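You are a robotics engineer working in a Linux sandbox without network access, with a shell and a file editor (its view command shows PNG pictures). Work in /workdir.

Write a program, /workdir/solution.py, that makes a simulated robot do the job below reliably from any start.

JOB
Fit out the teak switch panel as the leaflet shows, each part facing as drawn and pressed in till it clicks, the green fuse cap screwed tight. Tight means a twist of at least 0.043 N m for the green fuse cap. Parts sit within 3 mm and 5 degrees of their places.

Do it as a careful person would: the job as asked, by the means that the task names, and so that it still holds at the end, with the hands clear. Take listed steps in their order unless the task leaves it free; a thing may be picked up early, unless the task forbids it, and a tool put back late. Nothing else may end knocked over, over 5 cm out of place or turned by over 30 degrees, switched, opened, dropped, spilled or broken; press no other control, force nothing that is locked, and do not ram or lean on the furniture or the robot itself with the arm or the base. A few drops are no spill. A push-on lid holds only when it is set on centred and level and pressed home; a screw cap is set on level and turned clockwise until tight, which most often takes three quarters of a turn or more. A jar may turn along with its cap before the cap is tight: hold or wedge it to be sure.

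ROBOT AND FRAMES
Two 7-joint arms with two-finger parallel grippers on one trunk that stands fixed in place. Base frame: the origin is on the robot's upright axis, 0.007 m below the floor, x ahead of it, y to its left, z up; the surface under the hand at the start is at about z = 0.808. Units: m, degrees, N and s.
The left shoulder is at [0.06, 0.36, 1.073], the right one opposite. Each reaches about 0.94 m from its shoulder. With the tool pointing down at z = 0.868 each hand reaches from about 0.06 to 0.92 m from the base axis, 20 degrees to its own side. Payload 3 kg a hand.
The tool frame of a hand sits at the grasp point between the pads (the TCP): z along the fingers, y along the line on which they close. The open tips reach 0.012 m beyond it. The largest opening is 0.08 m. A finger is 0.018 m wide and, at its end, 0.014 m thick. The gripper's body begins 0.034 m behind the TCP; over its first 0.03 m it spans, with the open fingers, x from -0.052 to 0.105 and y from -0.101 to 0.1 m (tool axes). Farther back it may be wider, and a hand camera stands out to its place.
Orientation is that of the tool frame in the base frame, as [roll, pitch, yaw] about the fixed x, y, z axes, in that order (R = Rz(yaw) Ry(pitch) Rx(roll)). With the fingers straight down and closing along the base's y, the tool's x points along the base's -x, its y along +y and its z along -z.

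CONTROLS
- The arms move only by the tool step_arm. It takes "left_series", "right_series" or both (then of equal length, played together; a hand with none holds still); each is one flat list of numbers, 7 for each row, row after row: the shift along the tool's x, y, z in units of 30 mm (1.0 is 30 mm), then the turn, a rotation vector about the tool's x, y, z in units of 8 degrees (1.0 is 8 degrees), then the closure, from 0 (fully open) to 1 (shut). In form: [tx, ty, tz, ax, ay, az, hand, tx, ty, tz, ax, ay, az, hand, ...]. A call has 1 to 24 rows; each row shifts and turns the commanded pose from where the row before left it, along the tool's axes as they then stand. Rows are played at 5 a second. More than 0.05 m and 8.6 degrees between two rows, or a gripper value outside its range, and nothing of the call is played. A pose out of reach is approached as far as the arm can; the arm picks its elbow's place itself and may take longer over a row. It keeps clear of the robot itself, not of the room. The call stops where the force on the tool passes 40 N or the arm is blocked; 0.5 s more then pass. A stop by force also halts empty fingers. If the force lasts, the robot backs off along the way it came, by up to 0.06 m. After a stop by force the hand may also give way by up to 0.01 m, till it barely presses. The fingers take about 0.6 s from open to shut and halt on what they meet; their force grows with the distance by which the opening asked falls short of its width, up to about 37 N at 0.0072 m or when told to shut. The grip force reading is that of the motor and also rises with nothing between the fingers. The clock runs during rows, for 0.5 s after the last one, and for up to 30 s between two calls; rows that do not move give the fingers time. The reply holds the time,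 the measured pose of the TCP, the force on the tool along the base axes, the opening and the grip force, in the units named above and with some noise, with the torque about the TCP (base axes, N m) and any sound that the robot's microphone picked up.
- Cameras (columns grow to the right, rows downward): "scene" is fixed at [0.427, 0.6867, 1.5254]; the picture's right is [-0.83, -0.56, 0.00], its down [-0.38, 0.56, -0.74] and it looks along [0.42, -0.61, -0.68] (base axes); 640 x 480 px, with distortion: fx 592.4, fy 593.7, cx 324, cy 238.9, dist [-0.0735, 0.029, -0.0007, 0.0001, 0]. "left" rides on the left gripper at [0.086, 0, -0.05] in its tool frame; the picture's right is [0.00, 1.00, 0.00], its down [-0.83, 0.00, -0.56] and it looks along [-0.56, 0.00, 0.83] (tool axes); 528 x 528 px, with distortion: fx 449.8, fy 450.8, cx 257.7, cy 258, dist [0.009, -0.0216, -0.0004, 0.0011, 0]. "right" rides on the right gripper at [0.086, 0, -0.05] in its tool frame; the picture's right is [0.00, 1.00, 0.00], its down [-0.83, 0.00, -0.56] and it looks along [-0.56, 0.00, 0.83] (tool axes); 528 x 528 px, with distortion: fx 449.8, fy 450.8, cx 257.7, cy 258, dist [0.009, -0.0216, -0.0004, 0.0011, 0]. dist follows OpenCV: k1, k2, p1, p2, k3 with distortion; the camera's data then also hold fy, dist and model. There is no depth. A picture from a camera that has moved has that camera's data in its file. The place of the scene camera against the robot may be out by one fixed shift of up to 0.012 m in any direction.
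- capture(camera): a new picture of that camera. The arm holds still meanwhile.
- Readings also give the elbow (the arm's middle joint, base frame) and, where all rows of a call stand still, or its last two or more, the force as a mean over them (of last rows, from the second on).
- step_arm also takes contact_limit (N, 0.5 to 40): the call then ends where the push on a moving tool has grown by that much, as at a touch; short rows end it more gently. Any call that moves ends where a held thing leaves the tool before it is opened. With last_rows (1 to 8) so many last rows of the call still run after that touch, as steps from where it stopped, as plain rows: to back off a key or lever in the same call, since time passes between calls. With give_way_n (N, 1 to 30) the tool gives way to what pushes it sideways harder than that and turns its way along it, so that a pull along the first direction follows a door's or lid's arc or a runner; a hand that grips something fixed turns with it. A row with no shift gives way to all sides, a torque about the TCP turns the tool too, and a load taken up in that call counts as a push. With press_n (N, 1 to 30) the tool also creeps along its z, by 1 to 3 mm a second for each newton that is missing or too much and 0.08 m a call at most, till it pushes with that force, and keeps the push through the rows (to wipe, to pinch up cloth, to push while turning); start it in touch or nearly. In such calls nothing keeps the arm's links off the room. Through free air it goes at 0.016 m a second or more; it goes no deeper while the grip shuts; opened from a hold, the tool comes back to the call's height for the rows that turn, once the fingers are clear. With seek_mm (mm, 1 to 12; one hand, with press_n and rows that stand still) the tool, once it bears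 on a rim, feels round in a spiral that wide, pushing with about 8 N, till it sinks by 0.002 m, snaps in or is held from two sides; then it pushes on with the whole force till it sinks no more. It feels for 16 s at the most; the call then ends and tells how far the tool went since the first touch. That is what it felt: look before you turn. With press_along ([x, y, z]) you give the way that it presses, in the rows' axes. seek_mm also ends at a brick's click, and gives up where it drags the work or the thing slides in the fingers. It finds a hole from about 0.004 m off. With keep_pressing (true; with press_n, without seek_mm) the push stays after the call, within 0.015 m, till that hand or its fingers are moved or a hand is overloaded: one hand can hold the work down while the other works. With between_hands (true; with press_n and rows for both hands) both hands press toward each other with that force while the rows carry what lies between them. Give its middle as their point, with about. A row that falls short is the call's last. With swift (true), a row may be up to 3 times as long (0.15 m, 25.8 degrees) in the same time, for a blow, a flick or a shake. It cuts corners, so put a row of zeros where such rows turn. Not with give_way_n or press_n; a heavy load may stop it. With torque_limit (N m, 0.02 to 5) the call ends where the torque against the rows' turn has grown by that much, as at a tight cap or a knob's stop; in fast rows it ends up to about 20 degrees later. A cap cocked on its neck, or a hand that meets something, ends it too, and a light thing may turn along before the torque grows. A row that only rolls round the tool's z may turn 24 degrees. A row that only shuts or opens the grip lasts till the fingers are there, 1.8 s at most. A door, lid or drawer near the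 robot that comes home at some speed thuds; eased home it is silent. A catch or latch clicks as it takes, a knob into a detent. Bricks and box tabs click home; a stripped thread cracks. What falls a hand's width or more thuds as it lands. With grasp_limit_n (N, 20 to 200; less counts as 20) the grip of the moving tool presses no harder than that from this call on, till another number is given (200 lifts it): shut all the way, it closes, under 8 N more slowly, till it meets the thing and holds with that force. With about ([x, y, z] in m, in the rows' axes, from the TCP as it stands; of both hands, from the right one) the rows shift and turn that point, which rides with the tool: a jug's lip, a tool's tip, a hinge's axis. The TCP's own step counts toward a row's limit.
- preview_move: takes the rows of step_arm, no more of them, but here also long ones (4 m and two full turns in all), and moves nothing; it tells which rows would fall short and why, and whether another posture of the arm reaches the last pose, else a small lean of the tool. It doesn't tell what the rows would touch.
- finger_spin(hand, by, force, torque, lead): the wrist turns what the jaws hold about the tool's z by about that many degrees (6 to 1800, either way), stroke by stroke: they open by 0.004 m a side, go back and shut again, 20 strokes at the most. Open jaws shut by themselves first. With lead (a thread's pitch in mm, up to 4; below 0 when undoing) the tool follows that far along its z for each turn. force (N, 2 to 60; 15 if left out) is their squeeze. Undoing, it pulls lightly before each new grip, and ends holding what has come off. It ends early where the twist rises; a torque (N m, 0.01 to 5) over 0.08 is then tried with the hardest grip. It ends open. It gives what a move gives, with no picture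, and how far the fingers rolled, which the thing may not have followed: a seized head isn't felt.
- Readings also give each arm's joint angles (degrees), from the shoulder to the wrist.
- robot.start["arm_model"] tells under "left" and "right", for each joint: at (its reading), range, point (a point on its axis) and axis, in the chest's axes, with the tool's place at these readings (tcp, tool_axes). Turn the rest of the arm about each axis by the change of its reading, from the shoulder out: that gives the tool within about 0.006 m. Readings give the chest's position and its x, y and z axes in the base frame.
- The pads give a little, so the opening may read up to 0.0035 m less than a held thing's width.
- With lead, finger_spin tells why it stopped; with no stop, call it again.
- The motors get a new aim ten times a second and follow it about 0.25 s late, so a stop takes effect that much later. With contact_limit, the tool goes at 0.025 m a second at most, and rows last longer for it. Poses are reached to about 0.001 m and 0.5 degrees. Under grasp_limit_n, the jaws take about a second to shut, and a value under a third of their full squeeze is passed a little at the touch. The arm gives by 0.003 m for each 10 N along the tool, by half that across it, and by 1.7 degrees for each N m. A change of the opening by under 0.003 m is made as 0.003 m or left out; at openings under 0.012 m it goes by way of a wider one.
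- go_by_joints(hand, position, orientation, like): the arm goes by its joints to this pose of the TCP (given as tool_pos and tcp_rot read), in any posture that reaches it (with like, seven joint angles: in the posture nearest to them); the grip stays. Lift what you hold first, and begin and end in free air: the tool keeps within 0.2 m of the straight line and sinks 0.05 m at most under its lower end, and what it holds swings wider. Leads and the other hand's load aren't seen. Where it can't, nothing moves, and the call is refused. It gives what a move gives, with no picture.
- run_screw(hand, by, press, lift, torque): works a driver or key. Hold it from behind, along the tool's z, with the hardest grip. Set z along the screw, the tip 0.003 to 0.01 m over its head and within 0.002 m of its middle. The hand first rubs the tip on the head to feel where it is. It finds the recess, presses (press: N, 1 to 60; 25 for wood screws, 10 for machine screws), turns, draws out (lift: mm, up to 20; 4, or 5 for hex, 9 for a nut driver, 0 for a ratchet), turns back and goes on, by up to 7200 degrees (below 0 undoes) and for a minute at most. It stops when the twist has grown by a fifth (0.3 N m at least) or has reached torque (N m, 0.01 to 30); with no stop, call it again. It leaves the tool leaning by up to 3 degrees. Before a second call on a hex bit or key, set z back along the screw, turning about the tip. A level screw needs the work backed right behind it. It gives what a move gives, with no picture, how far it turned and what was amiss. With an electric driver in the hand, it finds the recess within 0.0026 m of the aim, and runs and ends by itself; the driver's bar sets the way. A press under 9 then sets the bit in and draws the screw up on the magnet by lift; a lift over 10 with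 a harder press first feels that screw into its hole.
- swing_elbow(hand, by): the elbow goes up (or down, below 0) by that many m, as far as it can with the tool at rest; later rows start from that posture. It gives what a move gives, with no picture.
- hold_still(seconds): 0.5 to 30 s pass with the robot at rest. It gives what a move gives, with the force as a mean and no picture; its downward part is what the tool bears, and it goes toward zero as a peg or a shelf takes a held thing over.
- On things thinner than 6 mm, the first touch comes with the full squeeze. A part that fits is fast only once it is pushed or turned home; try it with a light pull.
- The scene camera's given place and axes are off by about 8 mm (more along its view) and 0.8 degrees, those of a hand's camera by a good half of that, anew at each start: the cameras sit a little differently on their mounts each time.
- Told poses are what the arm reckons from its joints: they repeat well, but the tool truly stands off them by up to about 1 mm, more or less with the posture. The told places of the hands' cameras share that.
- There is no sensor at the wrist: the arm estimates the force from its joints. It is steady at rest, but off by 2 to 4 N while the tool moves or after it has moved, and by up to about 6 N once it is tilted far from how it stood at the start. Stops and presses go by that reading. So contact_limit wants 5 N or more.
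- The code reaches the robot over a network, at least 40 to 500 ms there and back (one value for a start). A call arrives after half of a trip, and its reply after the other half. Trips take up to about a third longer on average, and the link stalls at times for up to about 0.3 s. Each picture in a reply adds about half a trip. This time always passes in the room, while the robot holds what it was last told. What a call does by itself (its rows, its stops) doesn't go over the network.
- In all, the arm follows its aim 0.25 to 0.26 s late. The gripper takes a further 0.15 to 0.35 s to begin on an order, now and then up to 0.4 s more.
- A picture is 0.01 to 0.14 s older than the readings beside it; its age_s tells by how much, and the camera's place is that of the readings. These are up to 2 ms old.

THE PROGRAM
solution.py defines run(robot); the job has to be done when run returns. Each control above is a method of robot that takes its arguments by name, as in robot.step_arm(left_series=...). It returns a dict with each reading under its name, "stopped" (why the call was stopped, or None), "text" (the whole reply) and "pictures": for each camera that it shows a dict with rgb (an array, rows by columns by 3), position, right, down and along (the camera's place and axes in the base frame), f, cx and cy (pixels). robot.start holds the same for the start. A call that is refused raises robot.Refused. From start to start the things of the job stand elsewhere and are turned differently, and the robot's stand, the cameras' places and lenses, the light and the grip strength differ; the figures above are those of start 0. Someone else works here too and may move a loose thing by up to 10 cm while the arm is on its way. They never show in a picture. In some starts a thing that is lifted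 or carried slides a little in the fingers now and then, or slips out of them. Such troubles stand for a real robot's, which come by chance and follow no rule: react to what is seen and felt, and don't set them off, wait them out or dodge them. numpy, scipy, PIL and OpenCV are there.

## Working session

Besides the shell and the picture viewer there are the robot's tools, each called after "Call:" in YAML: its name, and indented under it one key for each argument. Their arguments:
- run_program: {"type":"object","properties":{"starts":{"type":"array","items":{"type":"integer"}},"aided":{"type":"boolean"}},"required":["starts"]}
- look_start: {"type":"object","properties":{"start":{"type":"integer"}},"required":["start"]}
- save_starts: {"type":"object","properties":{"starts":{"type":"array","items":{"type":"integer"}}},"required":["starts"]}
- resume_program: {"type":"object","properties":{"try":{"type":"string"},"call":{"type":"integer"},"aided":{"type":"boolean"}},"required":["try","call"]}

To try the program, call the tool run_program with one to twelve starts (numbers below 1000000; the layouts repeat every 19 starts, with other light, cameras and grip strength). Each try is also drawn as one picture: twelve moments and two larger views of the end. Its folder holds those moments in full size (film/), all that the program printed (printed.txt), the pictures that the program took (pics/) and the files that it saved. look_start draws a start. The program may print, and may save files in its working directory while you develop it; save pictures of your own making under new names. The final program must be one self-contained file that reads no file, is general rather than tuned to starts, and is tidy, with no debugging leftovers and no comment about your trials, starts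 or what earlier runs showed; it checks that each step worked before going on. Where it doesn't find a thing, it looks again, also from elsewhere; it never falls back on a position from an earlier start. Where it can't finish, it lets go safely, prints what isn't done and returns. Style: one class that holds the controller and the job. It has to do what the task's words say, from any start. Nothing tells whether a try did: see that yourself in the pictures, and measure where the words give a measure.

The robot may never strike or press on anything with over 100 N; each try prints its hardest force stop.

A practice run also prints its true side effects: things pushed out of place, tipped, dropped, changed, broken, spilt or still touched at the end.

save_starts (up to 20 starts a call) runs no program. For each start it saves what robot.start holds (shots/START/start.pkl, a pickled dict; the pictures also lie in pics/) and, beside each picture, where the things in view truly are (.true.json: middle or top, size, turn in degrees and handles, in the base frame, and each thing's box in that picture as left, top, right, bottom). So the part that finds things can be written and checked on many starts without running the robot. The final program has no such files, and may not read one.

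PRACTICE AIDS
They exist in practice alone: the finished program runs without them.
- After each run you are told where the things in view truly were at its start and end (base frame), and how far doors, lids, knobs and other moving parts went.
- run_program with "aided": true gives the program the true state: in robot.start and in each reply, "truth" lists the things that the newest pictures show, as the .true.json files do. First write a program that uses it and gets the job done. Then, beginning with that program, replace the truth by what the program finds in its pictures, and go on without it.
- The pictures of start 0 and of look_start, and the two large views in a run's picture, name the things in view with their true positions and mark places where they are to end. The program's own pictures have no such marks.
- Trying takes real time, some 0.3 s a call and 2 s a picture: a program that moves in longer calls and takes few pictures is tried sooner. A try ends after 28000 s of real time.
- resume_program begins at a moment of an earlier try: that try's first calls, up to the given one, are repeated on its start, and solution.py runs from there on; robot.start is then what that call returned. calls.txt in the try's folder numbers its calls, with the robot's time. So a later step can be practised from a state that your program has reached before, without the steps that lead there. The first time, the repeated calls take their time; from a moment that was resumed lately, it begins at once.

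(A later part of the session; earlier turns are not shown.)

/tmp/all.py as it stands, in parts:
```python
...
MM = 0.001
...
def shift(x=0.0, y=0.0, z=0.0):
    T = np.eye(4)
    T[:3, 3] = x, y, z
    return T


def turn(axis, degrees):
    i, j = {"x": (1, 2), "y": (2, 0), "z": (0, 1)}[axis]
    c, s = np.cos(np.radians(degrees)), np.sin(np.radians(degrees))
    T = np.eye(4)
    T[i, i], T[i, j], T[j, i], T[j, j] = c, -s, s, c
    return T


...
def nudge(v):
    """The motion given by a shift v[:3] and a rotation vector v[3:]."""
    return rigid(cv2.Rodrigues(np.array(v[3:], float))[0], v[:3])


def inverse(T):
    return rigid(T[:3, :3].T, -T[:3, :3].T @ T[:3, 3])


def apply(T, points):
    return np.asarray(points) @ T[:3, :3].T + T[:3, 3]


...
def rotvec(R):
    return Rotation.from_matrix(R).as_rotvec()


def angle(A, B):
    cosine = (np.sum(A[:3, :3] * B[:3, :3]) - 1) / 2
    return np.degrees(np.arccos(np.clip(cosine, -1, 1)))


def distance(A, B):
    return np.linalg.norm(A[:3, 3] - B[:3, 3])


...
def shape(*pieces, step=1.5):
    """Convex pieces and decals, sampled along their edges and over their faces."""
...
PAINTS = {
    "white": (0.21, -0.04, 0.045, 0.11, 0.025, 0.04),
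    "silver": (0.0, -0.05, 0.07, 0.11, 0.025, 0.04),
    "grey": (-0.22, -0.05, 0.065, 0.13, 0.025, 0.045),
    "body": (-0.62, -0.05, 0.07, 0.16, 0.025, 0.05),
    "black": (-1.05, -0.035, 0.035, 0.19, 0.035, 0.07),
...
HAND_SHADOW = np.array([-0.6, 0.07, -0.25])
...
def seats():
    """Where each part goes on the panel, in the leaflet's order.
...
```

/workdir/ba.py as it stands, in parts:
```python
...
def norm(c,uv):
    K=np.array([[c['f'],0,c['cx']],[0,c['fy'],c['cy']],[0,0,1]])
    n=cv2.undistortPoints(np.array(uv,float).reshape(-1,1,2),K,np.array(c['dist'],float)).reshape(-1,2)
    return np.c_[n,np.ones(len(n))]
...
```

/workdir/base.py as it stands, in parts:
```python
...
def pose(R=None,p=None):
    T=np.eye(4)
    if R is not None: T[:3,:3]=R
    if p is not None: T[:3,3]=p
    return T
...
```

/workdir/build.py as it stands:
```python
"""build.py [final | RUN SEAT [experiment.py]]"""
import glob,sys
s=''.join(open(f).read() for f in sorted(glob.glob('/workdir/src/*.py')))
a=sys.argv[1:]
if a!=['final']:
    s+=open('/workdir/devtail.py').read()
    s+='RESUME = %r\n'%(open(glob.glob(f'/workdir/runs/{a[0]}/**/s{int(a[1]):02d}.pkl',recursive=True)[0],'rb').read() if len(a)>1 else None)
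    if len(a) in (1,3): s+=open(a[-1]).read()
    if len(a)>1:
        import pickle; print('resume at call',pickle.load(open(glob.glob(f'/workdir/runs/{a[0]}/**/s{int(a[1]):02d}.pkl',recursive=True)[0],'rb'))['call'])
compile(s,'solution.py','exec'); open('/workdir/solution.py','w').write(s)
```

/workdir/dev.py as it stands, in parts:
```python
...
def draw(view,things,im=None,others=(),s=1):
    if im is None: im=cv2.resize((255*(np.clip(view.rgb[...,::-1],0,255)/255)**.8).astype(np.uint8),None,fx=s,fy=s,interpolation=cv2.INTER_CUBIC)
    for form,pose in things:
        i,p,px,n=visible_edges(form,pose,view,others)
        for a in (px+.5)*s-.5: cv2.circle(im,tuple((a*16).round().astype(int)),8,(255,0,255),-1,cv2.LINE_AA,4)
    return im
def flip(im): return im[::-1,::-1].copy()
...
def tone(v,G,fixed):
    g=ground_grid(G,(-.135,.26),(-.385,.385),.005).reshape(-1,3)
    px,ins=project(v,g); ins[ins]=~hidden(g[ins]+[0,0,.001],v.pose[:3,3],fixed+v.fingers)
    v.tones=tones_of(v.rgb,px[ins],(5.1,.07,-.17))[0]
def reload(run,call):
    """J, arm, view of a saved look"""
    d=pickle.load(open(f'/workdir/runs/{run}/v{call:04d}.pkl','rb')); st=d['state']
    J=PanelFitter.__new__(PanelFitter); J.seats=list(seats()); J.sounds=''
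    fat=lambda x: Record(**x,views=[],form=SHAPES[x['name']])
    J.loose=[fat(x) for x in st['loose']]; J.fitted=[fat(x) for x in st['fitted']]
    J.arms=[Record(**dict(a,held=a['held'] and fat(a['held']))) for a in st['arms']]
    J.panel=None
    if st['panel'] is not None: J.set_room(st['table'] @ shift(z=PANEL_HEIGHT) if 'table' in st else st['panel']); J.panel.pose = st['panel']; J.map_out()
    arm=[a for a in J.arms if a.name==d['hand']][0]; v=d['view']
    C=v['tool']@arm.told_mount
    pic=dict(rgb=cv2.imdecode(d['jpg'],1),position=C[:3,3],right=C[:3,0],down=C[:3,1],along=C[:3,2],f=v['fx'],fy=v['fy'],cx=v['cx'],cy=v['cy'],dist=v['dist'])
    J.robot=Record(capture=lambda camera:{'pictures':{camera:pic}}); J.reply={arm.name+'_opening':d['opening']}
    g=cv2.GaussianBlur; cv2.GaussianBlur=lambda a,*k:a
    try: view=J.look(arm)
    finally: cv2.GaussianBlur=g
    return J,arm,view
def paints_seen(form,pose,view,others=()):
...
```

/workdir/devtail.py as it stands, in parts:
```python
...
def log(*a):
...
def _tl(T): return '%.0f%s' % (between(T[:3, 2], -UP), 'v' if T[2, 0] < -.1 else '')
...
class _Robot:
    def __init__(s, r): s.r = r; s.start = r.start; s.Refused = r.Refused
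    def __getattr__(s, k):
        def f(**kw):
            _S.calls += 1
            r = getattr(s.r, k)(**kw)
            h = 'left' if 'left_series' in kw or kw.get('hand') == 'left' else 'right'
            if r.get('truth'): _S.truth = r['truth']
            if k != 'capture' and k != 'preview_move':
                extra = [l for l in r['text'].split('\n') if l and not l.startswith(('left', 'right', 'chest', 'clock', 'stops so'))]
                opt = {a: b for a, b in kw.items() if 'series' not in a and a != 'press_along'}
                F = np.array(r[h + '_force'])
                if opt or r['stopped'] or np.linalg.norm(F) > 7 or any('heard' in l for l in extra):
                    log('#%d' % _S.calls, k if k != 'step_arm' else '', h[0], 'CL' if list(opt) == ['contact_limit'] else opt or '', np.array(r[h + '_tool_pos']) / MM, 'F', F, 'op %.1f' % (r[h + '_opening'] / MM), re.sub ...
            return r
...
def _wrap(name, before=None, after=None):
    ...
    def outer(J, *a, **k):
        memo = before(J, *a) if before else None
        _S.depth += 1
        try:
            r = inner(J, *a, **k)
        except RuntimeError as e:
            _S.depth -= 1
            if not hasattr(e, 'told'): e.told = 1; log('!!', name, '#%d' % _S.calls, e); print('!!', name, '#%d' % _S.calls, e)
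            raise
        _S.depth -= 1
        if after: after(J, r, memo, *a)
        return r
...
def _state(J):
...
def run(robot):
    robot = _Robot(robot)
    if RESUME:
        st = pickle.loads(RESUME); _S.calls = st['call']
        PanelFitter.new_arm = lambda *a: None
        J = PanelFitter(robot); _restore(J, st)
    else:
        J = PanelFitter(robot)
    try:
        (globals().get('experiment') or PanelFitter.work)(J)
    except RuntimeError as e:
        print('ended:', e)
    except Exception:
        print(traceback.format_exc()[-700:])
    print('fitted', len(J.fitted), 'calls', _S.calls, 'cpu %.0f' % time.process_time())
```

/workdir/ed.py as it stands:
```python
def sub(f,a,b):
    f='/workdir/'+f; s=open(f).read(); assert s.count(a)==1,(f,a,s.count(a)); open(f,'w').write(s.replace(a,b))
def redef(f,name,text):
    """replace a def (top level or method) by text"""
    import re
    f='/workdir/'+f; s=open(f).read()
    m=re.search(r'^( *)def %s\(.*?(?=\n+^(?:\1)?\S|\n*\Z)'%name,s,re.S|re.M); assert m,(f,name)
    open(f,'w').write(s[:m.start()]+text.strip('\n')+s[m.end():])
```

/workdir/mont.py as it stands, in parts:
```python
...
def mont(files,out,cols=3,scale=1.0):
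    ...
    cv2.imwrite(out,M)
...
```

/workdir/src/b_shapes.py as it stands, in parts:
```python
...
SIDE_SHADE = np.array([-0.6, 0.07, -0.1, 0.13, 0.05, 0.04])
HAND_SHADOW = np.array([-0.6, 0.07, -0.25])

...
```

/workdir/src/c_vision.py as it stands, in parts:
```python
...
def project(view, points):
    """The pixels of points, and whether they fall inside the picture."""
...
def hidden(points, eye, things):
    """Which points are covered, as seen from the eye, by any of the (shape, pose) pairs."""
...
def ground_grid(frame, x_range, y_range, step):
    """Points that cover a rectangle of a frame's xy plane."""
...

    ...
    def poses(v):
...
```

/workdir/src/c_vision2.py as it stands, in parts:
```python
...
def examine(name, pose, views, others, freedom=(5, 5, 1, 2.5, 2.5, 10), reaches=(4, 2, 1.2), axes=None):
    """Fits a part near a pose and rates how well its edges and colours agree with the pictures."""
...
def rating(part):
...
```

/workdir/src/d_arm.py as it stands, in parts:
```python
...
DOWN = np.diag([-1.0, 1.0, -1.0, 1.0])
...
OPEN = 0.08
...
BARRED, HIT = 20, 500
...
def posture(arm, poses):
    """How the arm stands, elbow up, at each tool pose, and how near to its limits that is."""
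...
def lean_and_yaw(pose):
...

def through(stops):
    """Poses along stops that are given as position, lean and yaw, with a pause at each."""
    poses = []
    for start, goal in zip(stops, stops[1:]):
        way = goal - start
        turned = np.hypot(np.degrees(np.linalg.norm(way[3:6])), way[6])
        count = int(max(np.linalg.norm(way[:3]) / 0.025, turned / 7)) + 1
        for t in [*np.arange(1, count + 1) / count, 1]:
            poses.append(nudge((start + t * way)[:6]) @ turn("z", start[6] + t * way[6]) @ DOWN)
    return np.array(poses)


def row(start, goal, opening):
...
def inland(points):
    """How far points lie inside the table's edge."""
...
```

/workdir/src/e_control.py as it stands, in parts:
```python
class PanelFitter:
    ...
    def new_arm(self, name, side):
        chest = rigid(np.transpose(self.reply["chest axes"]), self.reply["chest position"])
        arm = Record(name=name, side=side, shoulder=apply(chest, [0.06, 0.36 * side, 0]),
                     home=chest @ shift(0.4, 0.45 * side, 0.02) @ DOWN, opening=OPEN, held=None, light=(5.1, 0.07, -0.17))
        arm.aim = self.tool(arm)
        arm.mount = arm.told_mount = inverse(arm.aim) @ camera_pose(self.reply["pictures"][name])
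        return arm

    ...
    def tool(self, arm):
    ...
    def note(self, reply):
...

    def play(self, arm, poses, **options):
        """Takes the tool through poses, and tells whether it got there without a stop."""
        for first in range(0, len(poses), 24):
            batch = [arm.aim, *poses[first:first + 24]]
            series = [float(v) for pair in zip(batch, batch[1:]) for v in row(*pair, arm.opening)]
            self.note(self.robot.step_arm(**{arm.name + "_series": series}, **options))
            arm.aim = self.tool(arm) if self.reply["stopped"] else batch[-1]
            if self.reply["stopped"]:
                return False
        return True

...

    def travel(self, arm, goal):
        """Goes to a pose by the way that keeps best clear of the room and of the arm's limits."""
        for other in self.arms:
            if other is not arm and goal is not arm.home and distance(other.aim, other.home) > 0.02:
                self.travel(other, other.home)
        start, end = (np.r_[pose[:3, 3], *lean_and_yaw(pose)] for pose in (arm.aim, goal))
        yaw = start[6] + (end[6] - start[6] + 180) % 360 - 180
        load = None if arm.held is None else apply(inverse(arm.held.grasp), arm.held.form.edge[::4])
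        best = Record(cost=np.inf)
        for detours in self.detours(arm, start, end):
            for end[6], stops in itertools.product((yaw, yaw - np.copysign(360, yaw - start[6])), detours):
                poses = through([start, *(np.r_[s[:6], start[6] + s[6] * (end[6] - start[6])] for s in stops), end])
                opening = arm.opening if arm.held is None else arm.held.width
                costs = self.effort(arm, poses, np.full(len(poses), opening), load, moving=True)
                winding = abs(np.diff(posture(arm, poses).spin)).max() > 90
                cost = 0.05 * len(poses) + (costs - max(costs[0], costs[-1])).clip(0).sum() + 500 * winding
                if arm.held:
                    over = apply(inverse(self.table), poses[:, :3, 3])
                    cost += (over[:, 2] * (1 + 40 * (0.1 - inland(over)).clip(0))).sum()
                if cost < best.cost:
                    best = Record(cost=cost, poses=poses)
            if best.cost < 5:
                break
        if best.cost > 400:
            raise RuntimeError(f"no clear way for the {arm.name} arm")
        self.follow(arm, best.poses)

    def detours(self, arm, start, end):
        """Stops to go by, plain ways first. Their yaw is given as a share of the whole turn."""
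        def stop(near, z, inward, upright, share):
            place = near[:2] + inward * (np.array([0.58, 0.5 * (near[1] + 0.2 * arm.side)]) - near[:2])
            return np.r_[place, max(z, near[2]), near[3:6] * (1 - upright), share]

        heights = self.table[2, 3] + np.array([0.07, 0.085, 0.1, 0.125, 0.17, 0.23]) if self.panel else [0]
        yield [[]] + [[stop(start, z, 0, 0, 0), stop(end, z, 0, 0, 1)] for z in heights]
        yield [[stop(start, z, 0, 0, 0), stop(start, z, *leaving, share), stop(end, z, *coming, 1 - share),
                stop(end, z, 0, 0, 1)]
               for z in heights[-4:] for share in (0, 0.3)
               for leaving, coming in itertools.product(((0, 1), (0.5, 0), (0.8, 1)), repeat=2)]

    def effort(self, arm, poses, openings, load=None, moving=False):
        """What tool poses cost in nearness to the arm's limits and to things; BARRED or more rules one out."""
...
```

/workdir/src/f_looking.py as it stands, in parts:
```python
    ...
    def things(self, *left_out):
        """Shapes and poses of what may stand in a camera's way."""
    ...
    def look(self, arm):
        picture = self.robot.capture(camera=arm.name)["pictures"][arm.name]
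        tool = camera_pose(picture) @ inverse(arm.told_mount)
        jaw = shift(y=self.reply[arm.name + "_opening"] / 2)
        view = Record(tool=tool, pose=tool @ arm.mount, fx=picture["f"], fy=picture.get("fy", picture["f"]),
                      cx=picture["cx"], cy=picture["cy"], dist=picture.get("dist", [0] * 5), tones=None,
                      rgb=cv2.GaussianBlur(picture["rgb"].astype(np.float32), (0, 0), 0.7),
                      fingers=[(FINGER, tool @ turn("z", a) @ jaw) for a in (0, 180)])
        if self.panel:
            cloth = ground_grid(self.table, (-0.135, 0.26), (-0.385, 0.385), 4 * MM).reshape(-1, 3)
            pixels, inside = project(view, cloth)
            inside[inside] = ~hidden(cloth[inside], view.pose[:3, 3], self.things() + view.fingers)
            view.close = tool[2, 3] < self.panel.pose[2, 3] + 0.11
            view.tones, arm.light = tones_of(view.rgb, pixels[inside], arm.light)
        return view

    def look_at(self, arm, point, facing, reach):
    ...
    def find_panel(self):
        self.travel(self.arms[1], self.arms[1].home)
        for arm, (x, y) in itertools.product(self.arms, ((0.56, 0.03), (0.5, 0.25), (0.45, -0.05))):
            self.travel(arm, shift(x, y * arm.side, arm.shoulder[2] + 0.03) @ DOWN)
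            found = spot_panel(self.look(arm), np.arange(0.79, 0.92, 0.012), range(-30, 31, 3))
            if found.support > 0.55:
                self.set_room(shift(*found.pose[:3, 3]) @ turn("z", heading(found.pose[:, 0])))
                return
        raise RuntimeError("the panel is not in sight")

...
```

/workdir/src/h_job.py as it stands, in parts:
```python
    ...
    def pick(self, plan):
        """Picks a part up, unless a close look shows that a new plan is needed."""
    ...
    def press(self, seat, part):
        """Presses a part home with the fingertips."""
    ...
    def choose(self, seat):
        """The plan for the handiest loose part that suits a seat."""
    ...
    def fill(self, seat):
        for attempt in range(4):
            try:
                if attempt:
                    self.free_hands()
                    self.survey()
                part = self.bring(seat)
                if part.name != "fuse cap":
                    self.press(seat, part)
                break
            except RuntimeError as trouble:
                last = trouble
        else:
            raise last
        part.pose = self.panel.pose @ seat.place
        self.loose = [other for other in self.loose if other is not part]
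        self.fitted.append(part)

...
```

```bash
cd /workdir && cat > t_view.py <<'EOF'
"""t_view.py run:call ...  -> /tmp/a.png with everything the program believed"""
from dev import *
ims=[]
for a in sys.argv[1:]:
    run,call=a.split(':'); run=run.replace('_','_start') if 'start' not in run else run
    J,arm,v=reload(run,int(call))
    th=J.things(J.leaflet)+([(arm.held.form,v.tool@inverse(arm.held.grasp))] if arm.held else [])
    im=draw(v,[])
    for t in th: draw(v,[t],im,[o for o in th if o is not t])
    im=flip(im); cv2.putText(im,a,(3,20),0,.6,(0,255,255),2); ims.append(im)
mont(ims,'/tmp/a.png',min(4,len(ims)),.8 if len(ims)>3 else 1)
EOF
python t_view.py 016_7:649 016_7:697 016_12:332 016_3:448 016_8:57 016_3:130; python - <<'EOF'
import re
for r,a,b in (('016_start7',793,795),('016_start8',186,189),('016_start3',446,452)):
    L=open(f'/workdir/runs/{r}/calls.txt').read().split('\n')
    print('\n'.join(l[:250] for l in L[a-1:b+1]))
EOF
sed -n '/#332/,/#394/p' runs/016_start12/log.txt | cut -c1-200
```

```text
793 1682.5 s step_arm
794 1683.4 s step_arm
795 1684.3 s step_arm

186 411.1 s step_arm
187 413.3 s step_arm
188 414.1 s step_arm
189 414.9 s step_arm
190 416.4 s step_arm
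446 981.5 s capture
447 985.3 s step_arm
448 985.5 s capture
449 989.2 s step_arm
450 990.4 s step_arm
451 994.0 s step_arm
452 995.0 s step_arm
453 996.2 s step_arm
 !! check_hold #332 the main switch is not made out in the fingers
 #336  r CL [ 647.1 -254.6  833.9] F [1.2 2.  0.7] op 44.4 TOUCH23
 survey: missing {'switch': 1} cover fr 162,-257 1.0; socket 180,-340 1.0; cover fr 165,282 1.0; knob 48,351 1.0; switch 6,-272 0.1; blank -1,264 1.0; socket g 118,-372 1.0; block 3,-334 1.0; main swi
 pick #366 right main switch [ -54.8 -198.    22.4] cost 0.1 w 45/54 0 > 0 final tcp [0.  0.  8.7]
  review #369 main switch [ 0.5  0.7 -0.7  0.4  0.3  0.1] sup 0.72 col 0.81
  #371  r CL [ 646.9 -255.2  833. ] F [0.3 1.7 0.1] op 54.0 
  hold #374 [-0.  -0.1 -0.2  0.1 -0.  -0.1] sup 1.95 op 44.4
 hold #376 [ 0.  0. -0. -0.  0. -0.] sup 2.04 op 44.4
 sight panel [0.0, 0.0, 0.33, 0.03, 0.01, -0.0] sup 0.16 n 287
 insert #376 0
  steer #382 [681.    9.  881.3] [0.25, 0.16, -0.46, -0.17, -0.04, 0.09]
  #383  r CL [681.2   9.1 862.2] F [-0.2  1.8  0.5] op 44.4 
  #384  r CL [681.1   9.1 861. ] F [0.2 2.1 1.6] op 44.4 
 press #386
  sight panel [-0.0, -0.02, 0.01, 0.04, 0.08, 0.02] sup 0.50 n 344
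  seated #388 [ 0.  -0.   0.3  0.3 -0.5  0.1] sup 0.69 col 0.66
  #390  r CL [681.2  10.  875. ] F [-0.6  1.2  2.1] op 0.0 TOUCH10
  #392  r  [681.4  10.1 874.4] F [-3.2 -0.8  9.6] op 0.0 
  #393  r  [681.4  10.1 874.2] F [-5.8 -2.8 15.8] op 0.0 
  #394  r  [681.4  10.2 874.2] F [-7.1 -3.9 19.4] op 0.0 
```

View /tmp/a.png

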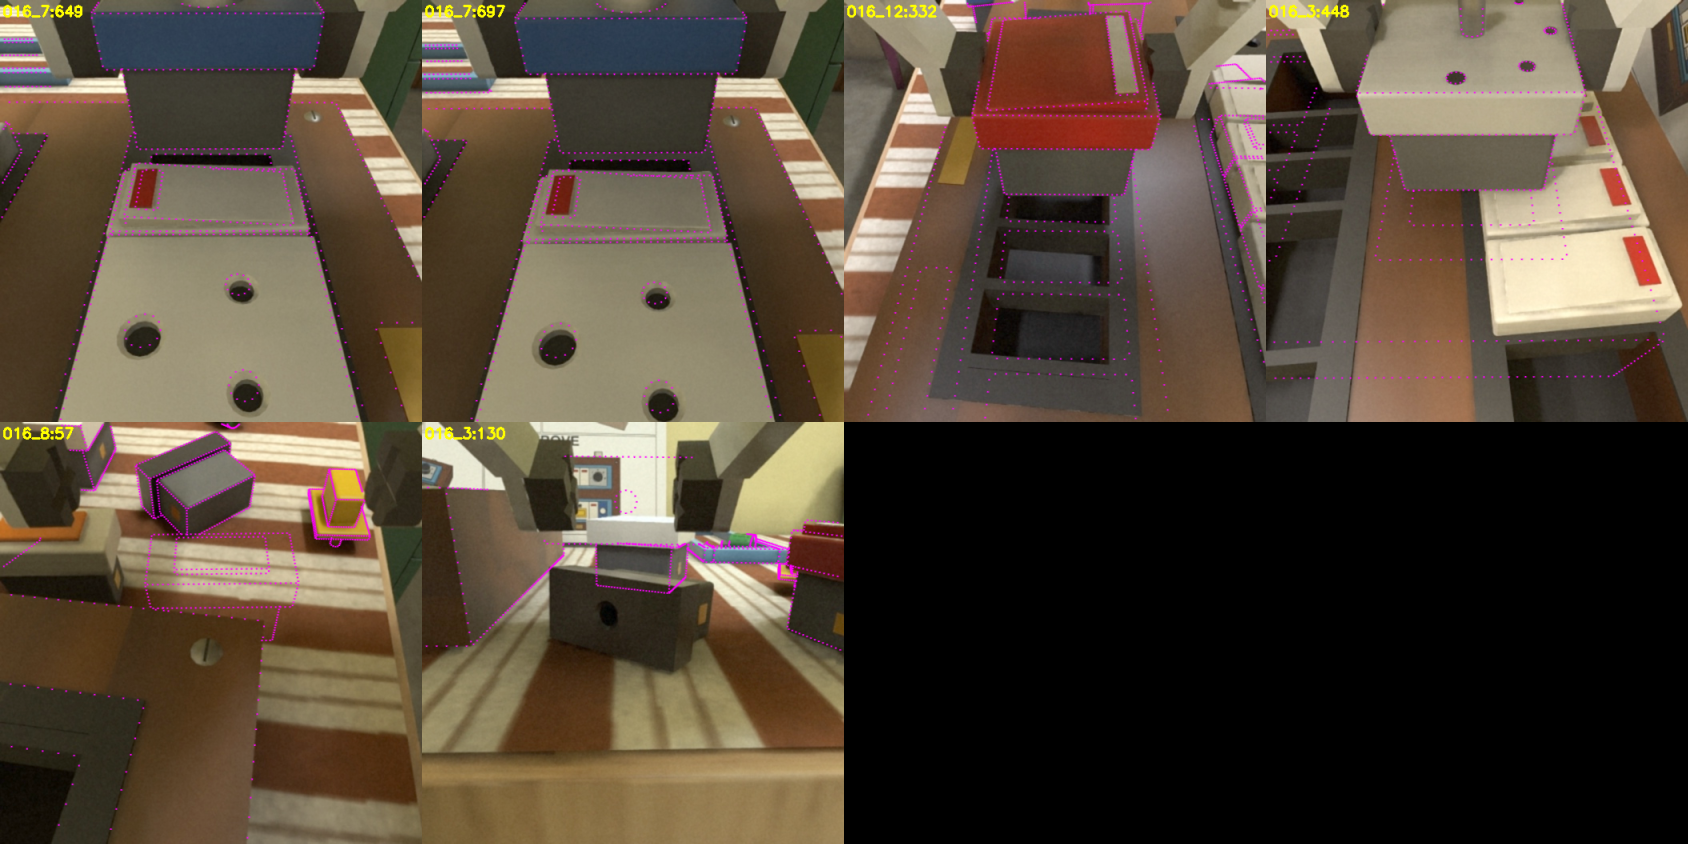

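```bash
cd /workdir && cat > t_x.py <<'EOF'
from dev import *
for run,c in (('016_start12',330),('016_start3',446)):
    J,arm,v=reload(run,c)
    seat=J.seats[len(J.fitted)]; p=arm.held
    plan=J.plan(p,seat,arm)
    def follow(arm,poses):
        load=apply(inverse(arm.held.grasp), arm.held.form.edge[::4])
        c=J.effort(arm,poses,np.full(len(poses),.045),load,True)
        print((apply(inverse(J.table),arm.aim[:3,3])/MM).round())
        print(np.c_[(apply(inverse(J.table),poses[:,:3,3])/MM).round(),c])
    J.follow=follow
    J.travel(arm,shift(z=.038)@plan.place@p.grasp)
EOF
python t_x.py
```

```text
[ -21. -166.   61.]
[[ -23. -143.   64.  501.]
 [ -25. -119.   67.  501.]
 [ -27.  -96.   70.  501.]
 [ -29.  -72.   73.  501.]
 [ -32.  -49.   77.  500.]
 [ -34.  -25.   80.    5.]
 [ -36.   -2.   83.    5.]
 [ -38.   21.   86.    1.]
 [ -40.   45.   89.    1.]
 [ -43.   68.   93.    0.]
 [ -43.   68.   93.    0.]]
[-82. 169.  60.]
[[-71. 147.  63. 505.]
 [-60. 126.  66. 501.]
 [-48. 104.  69. 501.]
 [-37.  82.  72. 500.]
 [-26.  61.  75. 501.]
 [-15.  39.  78.  21.]
 [ -4.  17.  81. 501.]
 [  7.  -4.  84. 501.]
 [ 19. -26.  87. 500.]
 [ 30. -48.  90. 500.]
 [ 41. -69.  93.   5.]
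 [ 41. -69.  93.   5.]]
```

```bash
cd /workdir && python - <<'EOF'
from ed import *
redef('src/d_arm.py','through','''
def through(stops):
    """Closely spaced poses along stops that are given as position, lean and yaw, with a pause at each."""
    places = [stops[0]]
    for start, goal in zip(stops, stops[1:]):
        way = goal - start
        turned = np.hypot(np.degrees(np.linalg.norm(way[3:6])), way[6])
        count = int(max(np.linalg.norm(way[:3]) / 0.025, turned / 7)) + 1
        places += [*np.linspace(start, goal, 2 * count + 1), goal]
    return np.array([nudge(place[:6]) @ turn("z", place[6]) @ DOWN for place in places])
''')
sub('src/e_control.py','''                cost = 0.05 * len(poses) + (costs - max(costs[0], costs[-1])).clip(0).sum() + 500 * winding
''','''                granted = np.full(len(poses), min(max(costs[0], costs[-1]), 3))
                for k in (0, -1):
                    granted[abs(poses - poses[k])[:, :2].max((1, 2)) < 1e-4] = max(costs[k], granted.min())
                cost = (0.05 + (costs - granted).clip(0)).sum() / 2 + HIT * winding
''')
sub('src/e_control.py','(0.1 - inland(over)).clip(0))).sum()','(0.1 - inland(over)).clip(0))).sum() / 2')
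sub('src/e_control.py','if best.cost > 400:','if best.cost > HIT / 2:')
sub('src/e_control.py','self.follow(arm, best.poses)','self.follow(arm, best.poses[2::2])')
sub('devtail.py',"log('!!', name, '#%d' % _S.calls, e);","log('!!', name, '#%d' % _S.calls, e, *(['\\n joints', J.reply['left_joint angles'], J.reply['right_joint angles']] if 'arm' in str(e) else []));")
sub('devtail.py',"print('!!', name, '#%d' % _S.calls, e)","print('!!', name, '#%d' % _S.calls, str(e)[:70])")
sub('devtail.py',"print('ended:', e)","print('ended:', str(e)[:50])")
EOF
cat > x_short.py <<'EOF'
def experiment(J):
    play=J.play
    def p(arm,poses,**k):
        for i in range(0,len(poses),8):
            b=[arm.aim,*poses[i:i+8]]
            series = [float(v) for pair in zip(b, b[1:]) for v in row(*pair, arm.opening)]
            pv=J.robot.preview_move(**{arm.name+'_series':series})
            r=play(arm,poses[i:i+8],**k)
            st=posture(arm,np.array([arm.aim]))
            log(arm.name[0],(arm.aim[:3,3]/MM).round(),_tl(arm.aim),np.round(J.reply[arm.name+'_joint angles']),'err %.1f %.1f'%(distance(arm.aim,J.tool(arm))/MM,angle(arm.aim,J.tool(arm))),st.leeway[:,0],st.spin,pv['text'][:300] if distance(arm.aim,J.tool(arm))>.002 or angle(arm.aim,J.tool(arm))>1.2 or _S.calls<188 else pv['text'][:25])
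        return r
    J.play=p
    J.pick(J.choose(J.seats[len(J.fitted)]))
EOF
python build.py 016_start8 2 x_short.py
```

```text
resume at call 185
```

Call:
resume_program:
  try: "016_start8"
  call: 185

```text
start 8: the program ran to its end; ended at 418 s after 14 calls; force stops 0; side effects: none; picture: runs/017_start8/film.png
truly, at the start (base frame, m): pilot lamp module middle [0.682, -0.072, 0.813], turned -76.0 degrees; fuse holder module middle [0.707, -0.138, 0.806], turned 141.0 degrees; white switch module middle [0.796, 0.435, 0.806], turned 32.0 degrees; white switch module middle [0.667, 0.255, 0.806], turned -118.0 degrees; white switch module middle [0.628, 0.463, 0.806], turned 29.0 degrees; white switch module middle [0.636, 0.361, 0.806], turned -44.0 degrees; fan regulator module middle [0.737, 0.332, 0.816], turned -92.0 degrees; red main switch module middle [0.797, -0.087, 0.813], turned -111.0 degrees; grey blank module middle [0.705, 0.429, 0.806], turned 77.0 degrees; white switch module middle [0.895, -0.234, 0.806], turned -4.0 degrees; socket module middle [0.785, -0.158, 0.812], turned -84.0 degrees; white switch module middle [0.706, -0.286, 0.806], turned 2.0 degrees; blue bell push module middle [0.781, 0.263, 0.806], turned 8.0 degrees; blue cover frame middle [0.886, 0.366, 0.8], turned 5.0 degrees; blue cover frame middle [0.93, -0.152, 0.8], turned 5.0 degrees; green fuse cap middle [0.708, -0.222, 0.804], turned -29.0 degrees
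truly, at the end (base frame, m): pilot lamp module middle [0.784, 0.175, 0.837], turned -85.0 degrees; fuse holder module middle [0.786, 0.152, 0.836], turned 95.0 degrees; white switch module middle [0.796, 0.435, 0.806], turned 32.0 degrees; white switch module middle [0.667, 0.255, 0.806], turned -118.0 degrees; white switch module middle [0.628, 0.463, 0.806], turned 29.0 degrees; white switch module middle [0.636, 0.361, 0.806], turned -44.0 degrees; fan regulator module middle [0.737, 0.332, 0.816], turned -92.0 degrees; red main switch module middle [0.797, -0.087, 0.813], turned -111.0 degrees; grey blank module middle [0.705, 0.429, 0.806], turned 77.0 degrees; white switch module middle [0.895, -0.234, 0.806], turned -4.0 degrees; socket module middle [0.785, -0.158, 0.812], turned -84.0 degrees; white switch module middle [0.706, -0.286, 0.806], turned 2.0 degrees; blue bell push module middle [0.781, 0.263, 0.806], turned 8.0 degrees; blue cover frame middle [0.886, 0.366, 0.8], turned 5.0 degrees; blue cover frame middle [0.93, -0.152, 0.8], turned 5.0 degrees; green fuse cap middle [0.708, -0.222, 0.804], turned -29.0 degrees
!! pick #199 the left arm falls short of its aim
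ended: the left arm falls short of its aim
fitted 2 calls 199 cpu 5
```

```bash
cd /workdir && cat runs/$(ls runs | tail -1)/log.txt
```

```text
pick #185 left switch [-90.7 377.6  10.9] cost 6.5 w 45/54 50 > 35v [-89.3 342.8  22. ] tcp [ -0.  -10.4   8.2]
 l [740. 220. 889.] 12v [-112.  -68.  108.   96.   67.   60.   -6.] err 0.6 0.4 [5.5 1.3 2.7 2.6] [81.2] every row is in reach
 l [692. 293. 880.] 24v [-105.  -61.  111.  116.   72.   37.  -72.] err 0.4 0.4 [8.6 0.4 2.2 3.6] [48.5] every row is in reach
 l [643. 365. 872.] 37 [-108.  -53.  119.  127.   94.   12. -152.] err 0.5 0.2 [10.4  0.2  1.   4.3] [29.] every row is in reach
 l [595. 437. 864.] 49 [ -90.  -99.  107.  139.  133.   41. -209.] err 1.4 0.8 [11.4  0.6  0.2  4.5] [22.5] every row is in reach
 l [592. 442. 863.] 50 [ -90.  -99.  107.  139.  133.   41. -209.] err 6.4 4.3 [11.5  0.6  0.2  4.6] [20.9] left hand would fall short: row 1 (row 1: joint 2, 7 at its end (1 is at the shoulder); short by 0.007 m and 4.0 degrees; another posture of the arm reaches the last pose)
 l [592. 442. 863.] 50 [ -90.  -99.  107.  139.  133.   41. -209.] err 6.6 3.6 [11.5  0.6  0.2  4.6] [20.9] left hand would fall short: row 1 (row 1: joint 2, 7 at its end (1 is at the shoulder); short by 0.007 m and 4.0 degrees; another posture of the arm reaches the last pose)
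 l [592. 442. 863.] 50 [ -89.  -99.  107.  139.  132.   41. -209.] err 7.1 3.1 [11.5  0.6  0.2  4.6] [20.9] left hand would fall short: row 1 (row 1: joint 2, 7 at its end (1 is at the shoulder); short by 0.007 m and 3.0 degrees; another posture of the arm reaches the last pose)
!! pick #199 the left arm falls short of its aim 
 joints [-89.2, -98.9, 107.4, 138.8, 132.4, 40.8, -208.9] [-24.6, -36.9, 8.7, 149.7, 5.3, 67.1, -19.8]
```

```bash
cd /workdir && cat > t_x.py <<'EOF'
from dev import *
import re
for run,c in (('016_start7',649),('016_start12',332),('016_start3',448)):
    J,arm,v=reload(run,c); p=arm.held
    print(run,arm.light); paints_seen(p.form,v.tool@inverse(p.grasp),v)
for run in ('016_start7','016_start12'):
  o={'left':[],'right':[]}
  for f in sorted(glob.glob(f'runs/{run}/v*.pkl'))[6:70]:
    J,arm,v=reload(run,int(f[-8:-4])); o[arm.name].append((*arm.light,v.close))
  for h in o:
    a=np.array(o[h])
    for k in (0,1): print(run,h,k,np.percentile(a[a[:,3]==k,:3],[0,20,50,80,100],axis=0).T.round(2).tolist())
EOF
python t_x.py
```

```text
016_start7 [ 4.516  0.475 -0.447]
    body [ 0.  2. -0.] 60 [-0.79 -0.43  0.21] [-1.22  0.02 -0.03] -0.95
    blue [0. 0. 2.] 22 [-0.4  -0.48  0.34] [-0.55 -0.4   0.52] 0.2
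    blue [ 0.  2. -0.] 36 [-0.63 -0.81  0.75] [-1.15 -0.33  0.42] -0.73
016_start12 [ 4.347  0.319 -0.339]
    white [-0.  0.  2.] 72 [ 0.37 -0.22  0.1 ] [ 0.21 -0.04  0.04] -0.95
    body [-0. -2.  0.] 60 [-0.28 -0.26  0.12] [-1.22  0.02 -0.03] -0.9
    red [-0. -2.  0.] 43 [-0.61  1.15 -0.18] [-1.3   1.02 -0.22] 0.42
    red [-0.  0.  2.] 112 [-0.56  0.55 -0.21] [-0.7   0.95 -0.12] 0.12
016_start3 [ 4.613  0.108 -0.282]
    silver [-0. -2. -0.] 36 [ 0.41 -0.03  0.05] [-0.6   0.02 -0.03] -0.76
    silver [-0. -0.  2.] 105 [ 0.27 -0.04  0.08] [-0.   -0.05  0.07] -0.05
    body [-0. -2. -0.] 60 [-0.29 -0.02  0.05] [-1.22  0.02 -0.03] -0.47
    hole [-0. -0.  2.] 17 [-0.82  0.   -0.06] [-1.3   0.   -0.03] 0.96
016_start7 left 0 [[5.07, 5.15, 5.19, 5.25, 5.27], [0.06, 0.06, 0.06, 0.06, 0.07], [-0.17, -0.16, -0.15, -0.15, -0.15]]
016_start7 left 1 [[4.94, 5.1, 5.17, 5.28, 5.33], [0.05, 0.05, 0.06, 0.06, 0.07], [-0.2, -0.18, -0.17, -0.15, -0.15]]
016_start7 right 0 [[5.05, 5.1, 5.13, 5.16, 5.23], [0.07, 0.08, 0.08, 0.08, 0.08], [-0.2, -0.19, -0.18, -0.18, -0.16]]
016_start7 right 1 [[4.57, 4.76, 4.96, 5.12, 5.18], [0.07, 0.07, 0.08, 0.1, 0.11], [-0.29, -0.26, -0.2, -0.16, -0.14]]
016_start12 left 0 [[5.23, 5.28, 5.29, 5.35, 5.38], [-0.0, -0.0, 0.0, 0.01, 0.02], [-0.09, -0.08, -0.06, -0.05, -0.05]]
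016_start12 left 1 [[5.15, 5.3, 5.32, 5.34, 5.4], [-0.01, -0.01, -0.0, 0.01, 0.01], [-0.09, -0.08, -0.06, -0.05, -0.05]]
016_start12 right 0 [[5.24, 5.28, 5.32, 5.36, 5.38], [0.07, 0.07, 0.07, 0.08, 0.08], [-0.14, -0.13, -0.13, -0.12, -0.1]]
016_start12 right 1 [[4.35, 5.12, 5.18, 5.3, 5.44], [0.05, 0.06, 0.08, 0.09, 0.32], [-0.34, -0.16, -0.11, -0.08, -0.06]]
```

```bash
cd /workdir && python - <<'EOF'
from ed import *
redef('src/c_vision2.py','tones_of','''
def tones_of(rgb):
    """Lightness, redness and blueness."""
    return np.log(rgb + 4) @ np.float32([[1 / 3, 1, 0], [1 / 3, -1, -1], [1 / 3, 0, 1]])


def cream_of(rgb, cloth_pixels):
    """The tones of the cloth's cream across a picture, as they change with the light."""
    v, u = np.indices(rgb.shape[:2], np.float32) / len(rgb) * 2 - 1
    terms = np.dstack([30 + 0 * u, u, v, u * u, u * v, v * v])
    at = tuple(cloth_pixels[:, ::-1].round().astype(int).T)
    cloth, known = tones_of(rgb[at]), terms[at]
    low, high = np.percentile(cloth[:, 0], [70, 90], method="nearest")
    cream = np.median(cloth[(cloth[:, 0] >= low) & (cloth[:, 0] <= high)], axis=0)
    for slack in (2, 1.7, 1.4, 1.2, 1, 1):
        weighted = known.T * np.exp(-0.5 * (((cloth - cream) / [0.14, 0.02, 0.025] / slack) ** 2).sum(1))
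        light = np.linalg.solve(weighted @ known + 2 * np.eye(6), weighted @ cloth)
        cream = known @ light + [0.04, 0, 0]
    return terms @ light.astype(np.float32), (known @ light).mean(0)
''')
sub('src/f_looking.py','''            cloth = ground_grid(self.table, (-0.135, 0.26), (-0.385, 0.385), 4 * MM).reshape(-1, 3)
            pixels, inside = project(view, cloth)
            inside[inside] = ~hidden(cloth[inside], view.pose[:3, 3], self.things() + view.fingers)
            view.close = tool[2, 3] < self.panel.pose[2, 3] + 0.11
            view.tones, arm.light = tones_of(view.rgb, pixels[inside], arm.light)
        return view
''','''            self.balance(arm, view)
        return view

    def balance(self, arm, view):
        """Sets a picture's colours against the cloth, or from close by against how it has looked so far."""
        cream = np.median(arm.creams, axis=0)
        view.close = view.tool[2, 3] < self.panel.pose[2, 3] + 0.11
        cloth = ground_grid(self.table, (-0.135, 0.26), (-0.385, 0.385), 4 * MM).reshape(-1, 3)
        pixels, inside = project(view, cloth)
        inside[inside] = ~hidden(cloth[inside], view.pose[:3, 3], self.things() + view.fingers)
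        if inside.sum() > 1200 and not view.close:
            cream, mean = cream_of(view.rgb, pixels[inside])
            arm.creams.append(mean)
        view.tones = tones_of(view.rgb) - np.float32(cream)
        view.tones[(view.rgb.max(-1) > 248) & (view.rgb.min(-1) > 200), 1:] = PAINTS["white"][1:3]
''')
sub('src/e_control.py','light=(5.1, 0.07, -0.17))','creams=[(5.1, 0.07, -0.17)])')
sub('dev.py',"    C=v['tool']@","""    if not hasattr(arm,'creams'):
        for f in sorted(glob.glob(f'/workdir/runs/{run}/v*.pkl'))[11:23]:
            e=pickle.load(open(f,'rb'))
            if e['hand']==arm.name: arm.creams=getattr(arm,'creams',[])+[a['light'] for a in e['state']['arms'] if a['name']==arm.name]
    C=v['tool']@""")
sub('dev.py',"v.tones=tones_of(v.rgb,px[ins],(5.1,.07,-.17))[0]","v.tones=tones_of(v.rgb)-cream_of(v.rgb,px[ins])[0]; v.tones[(v.rgb.max(-1) > 248) & (v.rgb.min(-1) > 200), 1:] = PAINTS['white'][1:3]")
EOF
cat > t_x.py <<'EOF'
from dev import *
import dev,re
C=[]
for run in ('014_start17','015_start8','015_start12','016_start7','016_start12','016_start3','016_start8'):
  L=open(f'runs/{run}/log.txt').read()
  for m in re.finditer(r'hold #(\d+)',L):
    J,arm,v=reload(run,int(m[1])); p=arm.held
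    C.append((run[1:]+':'+m[1],p.name,v.tool@inverse(p.grasp),v,()))
  for m in re.finditer(r'pick #\d+ \w+ ([a-z ]+) \[ *(\S+) +(\S+).*\n.*review #(\d+)',L):
    xy=float(m[2]),float(m[3]); J,arm,v=reload(run,int(m[4]))
    p=min(J.loose,key=lambda p:np.linalg.norm(apply(inverse(J.table),p.pose[:3,3])[:2]/MM-xy))
    C.append((run[1:]+':'+m[4]+'r',p.name,p.pose,v,J.things(p)))
for hs in ((-.6,.07,-.25),(-.8,.08,-.28),(-1,.08,-.3),(-.8,.05,-.18)):
    HAND_SHADOW[:]=hs
    R=[(round(rating(examine(n,p,[v],o,(2,2,1,1,1,2),(2,1))),2),k,n) for k,n,p,v,o in C]
    print(hs,np.percentile([r[0] for r in R],[5,10,25,50]),' '.join('%.2f %s %s;'%r for r in sorted(R)[:9]))
EOF
python t_x.py
```

```text
(-0.6, 0.07, -0.25) [1.66 1.76 1.93 2.11] -0.11 16_start8:57r pilot lamp; 0.03 15_start12:336r switch; 0.18 16_start3:130 fuse holder; 0.31 14_start17:412 switch; 1.17 14_start17:286 switch; 1.28 15_start12:331 switch; 1.31 16_start7:351 regulator; 1.42 16_start7:386 main switch; 1.56 16_start7:151 switch;
(-0.8, 0.08, -0.28) [1.712 1.834 1.99  2.14 ] -0.06 16_start8:57r pilot lamp; 0.04 15_start12:336r switch; 0.20 16_start3:130 fuse holder; 0.32 14_start17:412 switch; 1.17 14_start17:286 switch; 1.37 15_start12:331 switch; 1.45 16_start7:351 regulator; 1.57 14_start17:381 blank; 1.62 16_start7:386 main switch;
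(-1, 0.08, -0.3) [1.726 1.874 2.03  2.15 ] -0.05 16_start8:57r pilot lamp; 0.02 15_start12:336r switch; 0.19 16_start3:130 fuse holder; 0.33 14_start17:412 switch; 1.17 14_start17:286 switch; 1.41 15_start12:331 switch; 1.58 14_start17:381 blank; 1.61 16_start7:351 regulator; 1.69 15_start12:92r fuse holder;
(-0.8, 0.05, -0.18) [1.676 1.79  1.96  2.15 ] -0.10 16_start8:57r pilot lamp; -0.02 15_start12:336r switch; 0.15 16_start3:130 fuse holder; 0.31 14_start17:412 switch; 1.15 14_start17:286 switch; 1.34 15_start12:331 switch; 1.36 16_start7:386 main switch; 1.52 16_start8:132 fuse holder; 1.53 16_start8:135 fuse holder;
```

```bash
cd /workdir && python - <<'EOF'
from ed import *
sub('src/b_shapes.py','[-0.6, 0.07, -0.25]','[-1.0, 0.08, -0.3]')
sub('src/e_control.py','''home=chest @ shift(0.4, 0.45 * side, 0.02) @ DOWN, opening=OPEN, held=None, creams=[(5.1, 0.07, -0.17)])''',
'''home=chest @ shift(0.56, 0.6 * side, 0.02) @ turn("z", 25 * side) @ DOWN,
                     opening=OPEN, held=None, creams=[(5.1, 0.07, -0.17)], beyond=[])''')
redef('src/e_control.py','travel','''
    def travel(self, arm, goal):
        """Goes to a pose with the elbow up, from a fresh posture if the arm has wound itself up."""
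        for other in self.arms:
            if other is not arm and distance(other.aim, other.home) > 0.02:
                self.go_home(other)
        poses = self.route(arm, goal)
        if not self.reaches(arm, poses):
            self.go_home(arm)
            poses = self.route(arm, goal)
            if not self.reaches(arm, poses):
                arm.beyond.append(goal)
                raise RuntimeError(f"a pose is beyond the {arm.name} arm")
        self.follow(arm, poses)
        if abs(self.reply[arm.name + "_joint angles"][2]) > 25:
            self.ask("swing_elbow", arm, by=0.2)

    def go_home(self, arm):
        """Takes an arm aside and straightens its posture."""
        if not self.play(arm, self.route(arm, arm.home)):
            raise RuntimeError(f"the {arm.name} arm was stopped on its way aside")
        joints, fresh = self.reply[arm.name + "_joint angles"], [25 * arm.side, 2, 0, 114, 0, 64, 0]
        if abs(np.subtract(joints, fresh)).max() > 15 and self.tool(arm)[2, 3] > arm.home[2, 3] - 0.08:
            facing = Rotation.from_matrix(arm.home[:3, :3]).as_euler("xyz", degrees=True)
            self.ask("go_by_joints", arm, position=arm.home[:3, 3].tolist(), orientation=facing.tolist(), like=fresh)
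        arm.aim = self.tool(arm)

    def reaches(self, arm, poses):
        stride = max(2, len(poses) // 23 + 1)
        series = rows([arm.aim, *poses[::-stride][::-1]], arm.opening)
        return "fall short" not in self.robot.preview_move(**{arm.name + "_series": series})["text"]

    def route(self, arm, goal):
        """The way to a pose that keeps best clear of the room and of the arm's limits."""
        start, end = (np.r_[pose[:3, 3], *lean_and_yaw(pose)] for pose in (arm.aim, goal))
        yaw = start[6] + (end[6] - start[6] + 180) % 360 - 180
        load = None if arm.held is None else apply(inverse(arm.held.grasp), arm.held.form.edge[::4])
        opening = arm.opening if arm.held is None else arm.held.width
        best = Record(cost=np.inf)
        for detours in self.detours(arm, start, end):
            for end[6], stops in itertools.product((yaw, yaw - np.copysign(360, yaw - start[6])), detours):
                poses = through([start, *(np.r_[s[:6], start[6] + s[6] * (end[6] - start[6])] for s in stops), end])
                if abs(np.diff(posture(arm, poses).spin)).max() > 90:
                    continue
                costs = self.effort(arm, poses, np.full(len(poses), opening), load, moving=True)
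                granted = np.full(len(poses), min(max(costs[0], costs[-1]), 3))
                for k in (0, -1):
                    granted[abs(poses - poses[k])[:, :2].max((1, 2)) < 1e-4] = max(costs[k], granted.min())
                costs = 0.05 + (costs - granted).clip(0)
                if arm.held:
                    over = apply(inverse(self.table), poses[:, :3, 3])
                    costs += over[:, 2] * (1 + 40 * (0.1 - inland(over)).clip(0))
                if costs.sum() < best.cost:
                    best = Record(cost=costs.sum(), poses=poses[2::2])
            if best.cost < 10:
                break
        if best.cost > HIT - BARRED:
            raise RuntimeError(f"no clear way for the {arm.name} arm")
        return best.poses
''')
sub('src/e_control.py','''            series = [float(v) for pair in zip(batch, batch[1:]) for v in row(*pair, arm.opening)]
            self.note(self.robot.step_arm(**{arm.name + "_series": series}, **options))''','''            self.note(self.robot.step_arm(**{arm.name + "_series": rows(batch, arm.opening)}, **options))''')
sub('src/e_control.py','''    def play(self''','''    def ask(self, control, arm, **arguments):
        """Runs one of the robot's own routines, unless it refuses."""
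        try:
            self.note(getattr(self.robot, control)(hand=arm.name, **arguments))
        except self.robot.Refused:
            return False
        arm.aim = self.tool(arm)
        return True

    def play(self''')
redef('src/d_arm.py','row','''
def rows(poses, opening):
    """The series for step_arm that leads from the first pose through the others."""
    steps = [inverse(start) @ goal for start, goal in zip(poses, poses[1:])]
    return np.ravel([[*step[:3, 3] / 0.03, *np.degrees(rotvec(step[:3, :3])) / 8, 1 - opening / OPEN]
                     for step in steps]).tolist()
''')
sub('src/f_looking.py','''        self.travel(self.arms[1], self.arms[1].home)
''','')
sub('src/h_job.py','''                if part.name != "fuse cap":
                    self.press(seat, part)
''','''                if part.name != "fuse cap":
                    self.press(seat, part)
''')
sub('devtail.py',"""            if k != 'capture' and k != 'preview_move':""","""            if k == 'preview_move' and 'short' in r['text']: log('#%d' % _S.calls, r['text'][:30], '...', r['text'][-150:])
            if k in ('swing_elbow', 'go_by_joints'): log('#%d' % _S.calls, k, h[0], np.round(s.last[h + '_joint angles']), np.round(r[h + '_joint angles']), 'moved %.1f' % (np.linalg.norm(np.subtract(r[h + '_tool_pos'], s.last[h + '_tool_pos'])) / MM), r['stopped'] or '')
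            if 'left_force' in r: s.last = r
            if k not in ('capture', 'preview_move', 'swing_elbow', 'go_by_joints'):""")
sub('devtail.py',"""            r = getattr(s.r, k)(**kw)
""","""            try: r = getattr(s.r, k)(**kw)
            except s.Refused as e: log('#%d' % _S.calls, k, 'REFUSED', str(e)[:150]); raise
""")
sub('devtail.py',"s.start = r.start;","s.start = s.last = r.start;")
sub('devtail.py',"    print('fitted', len","    pickle.dump(dict(_state(J), call=_S.calls), open('s99.pkl', 'wb'))\n    print('fitted', len")
EOF
python build.py
```

```text
(no output)
```

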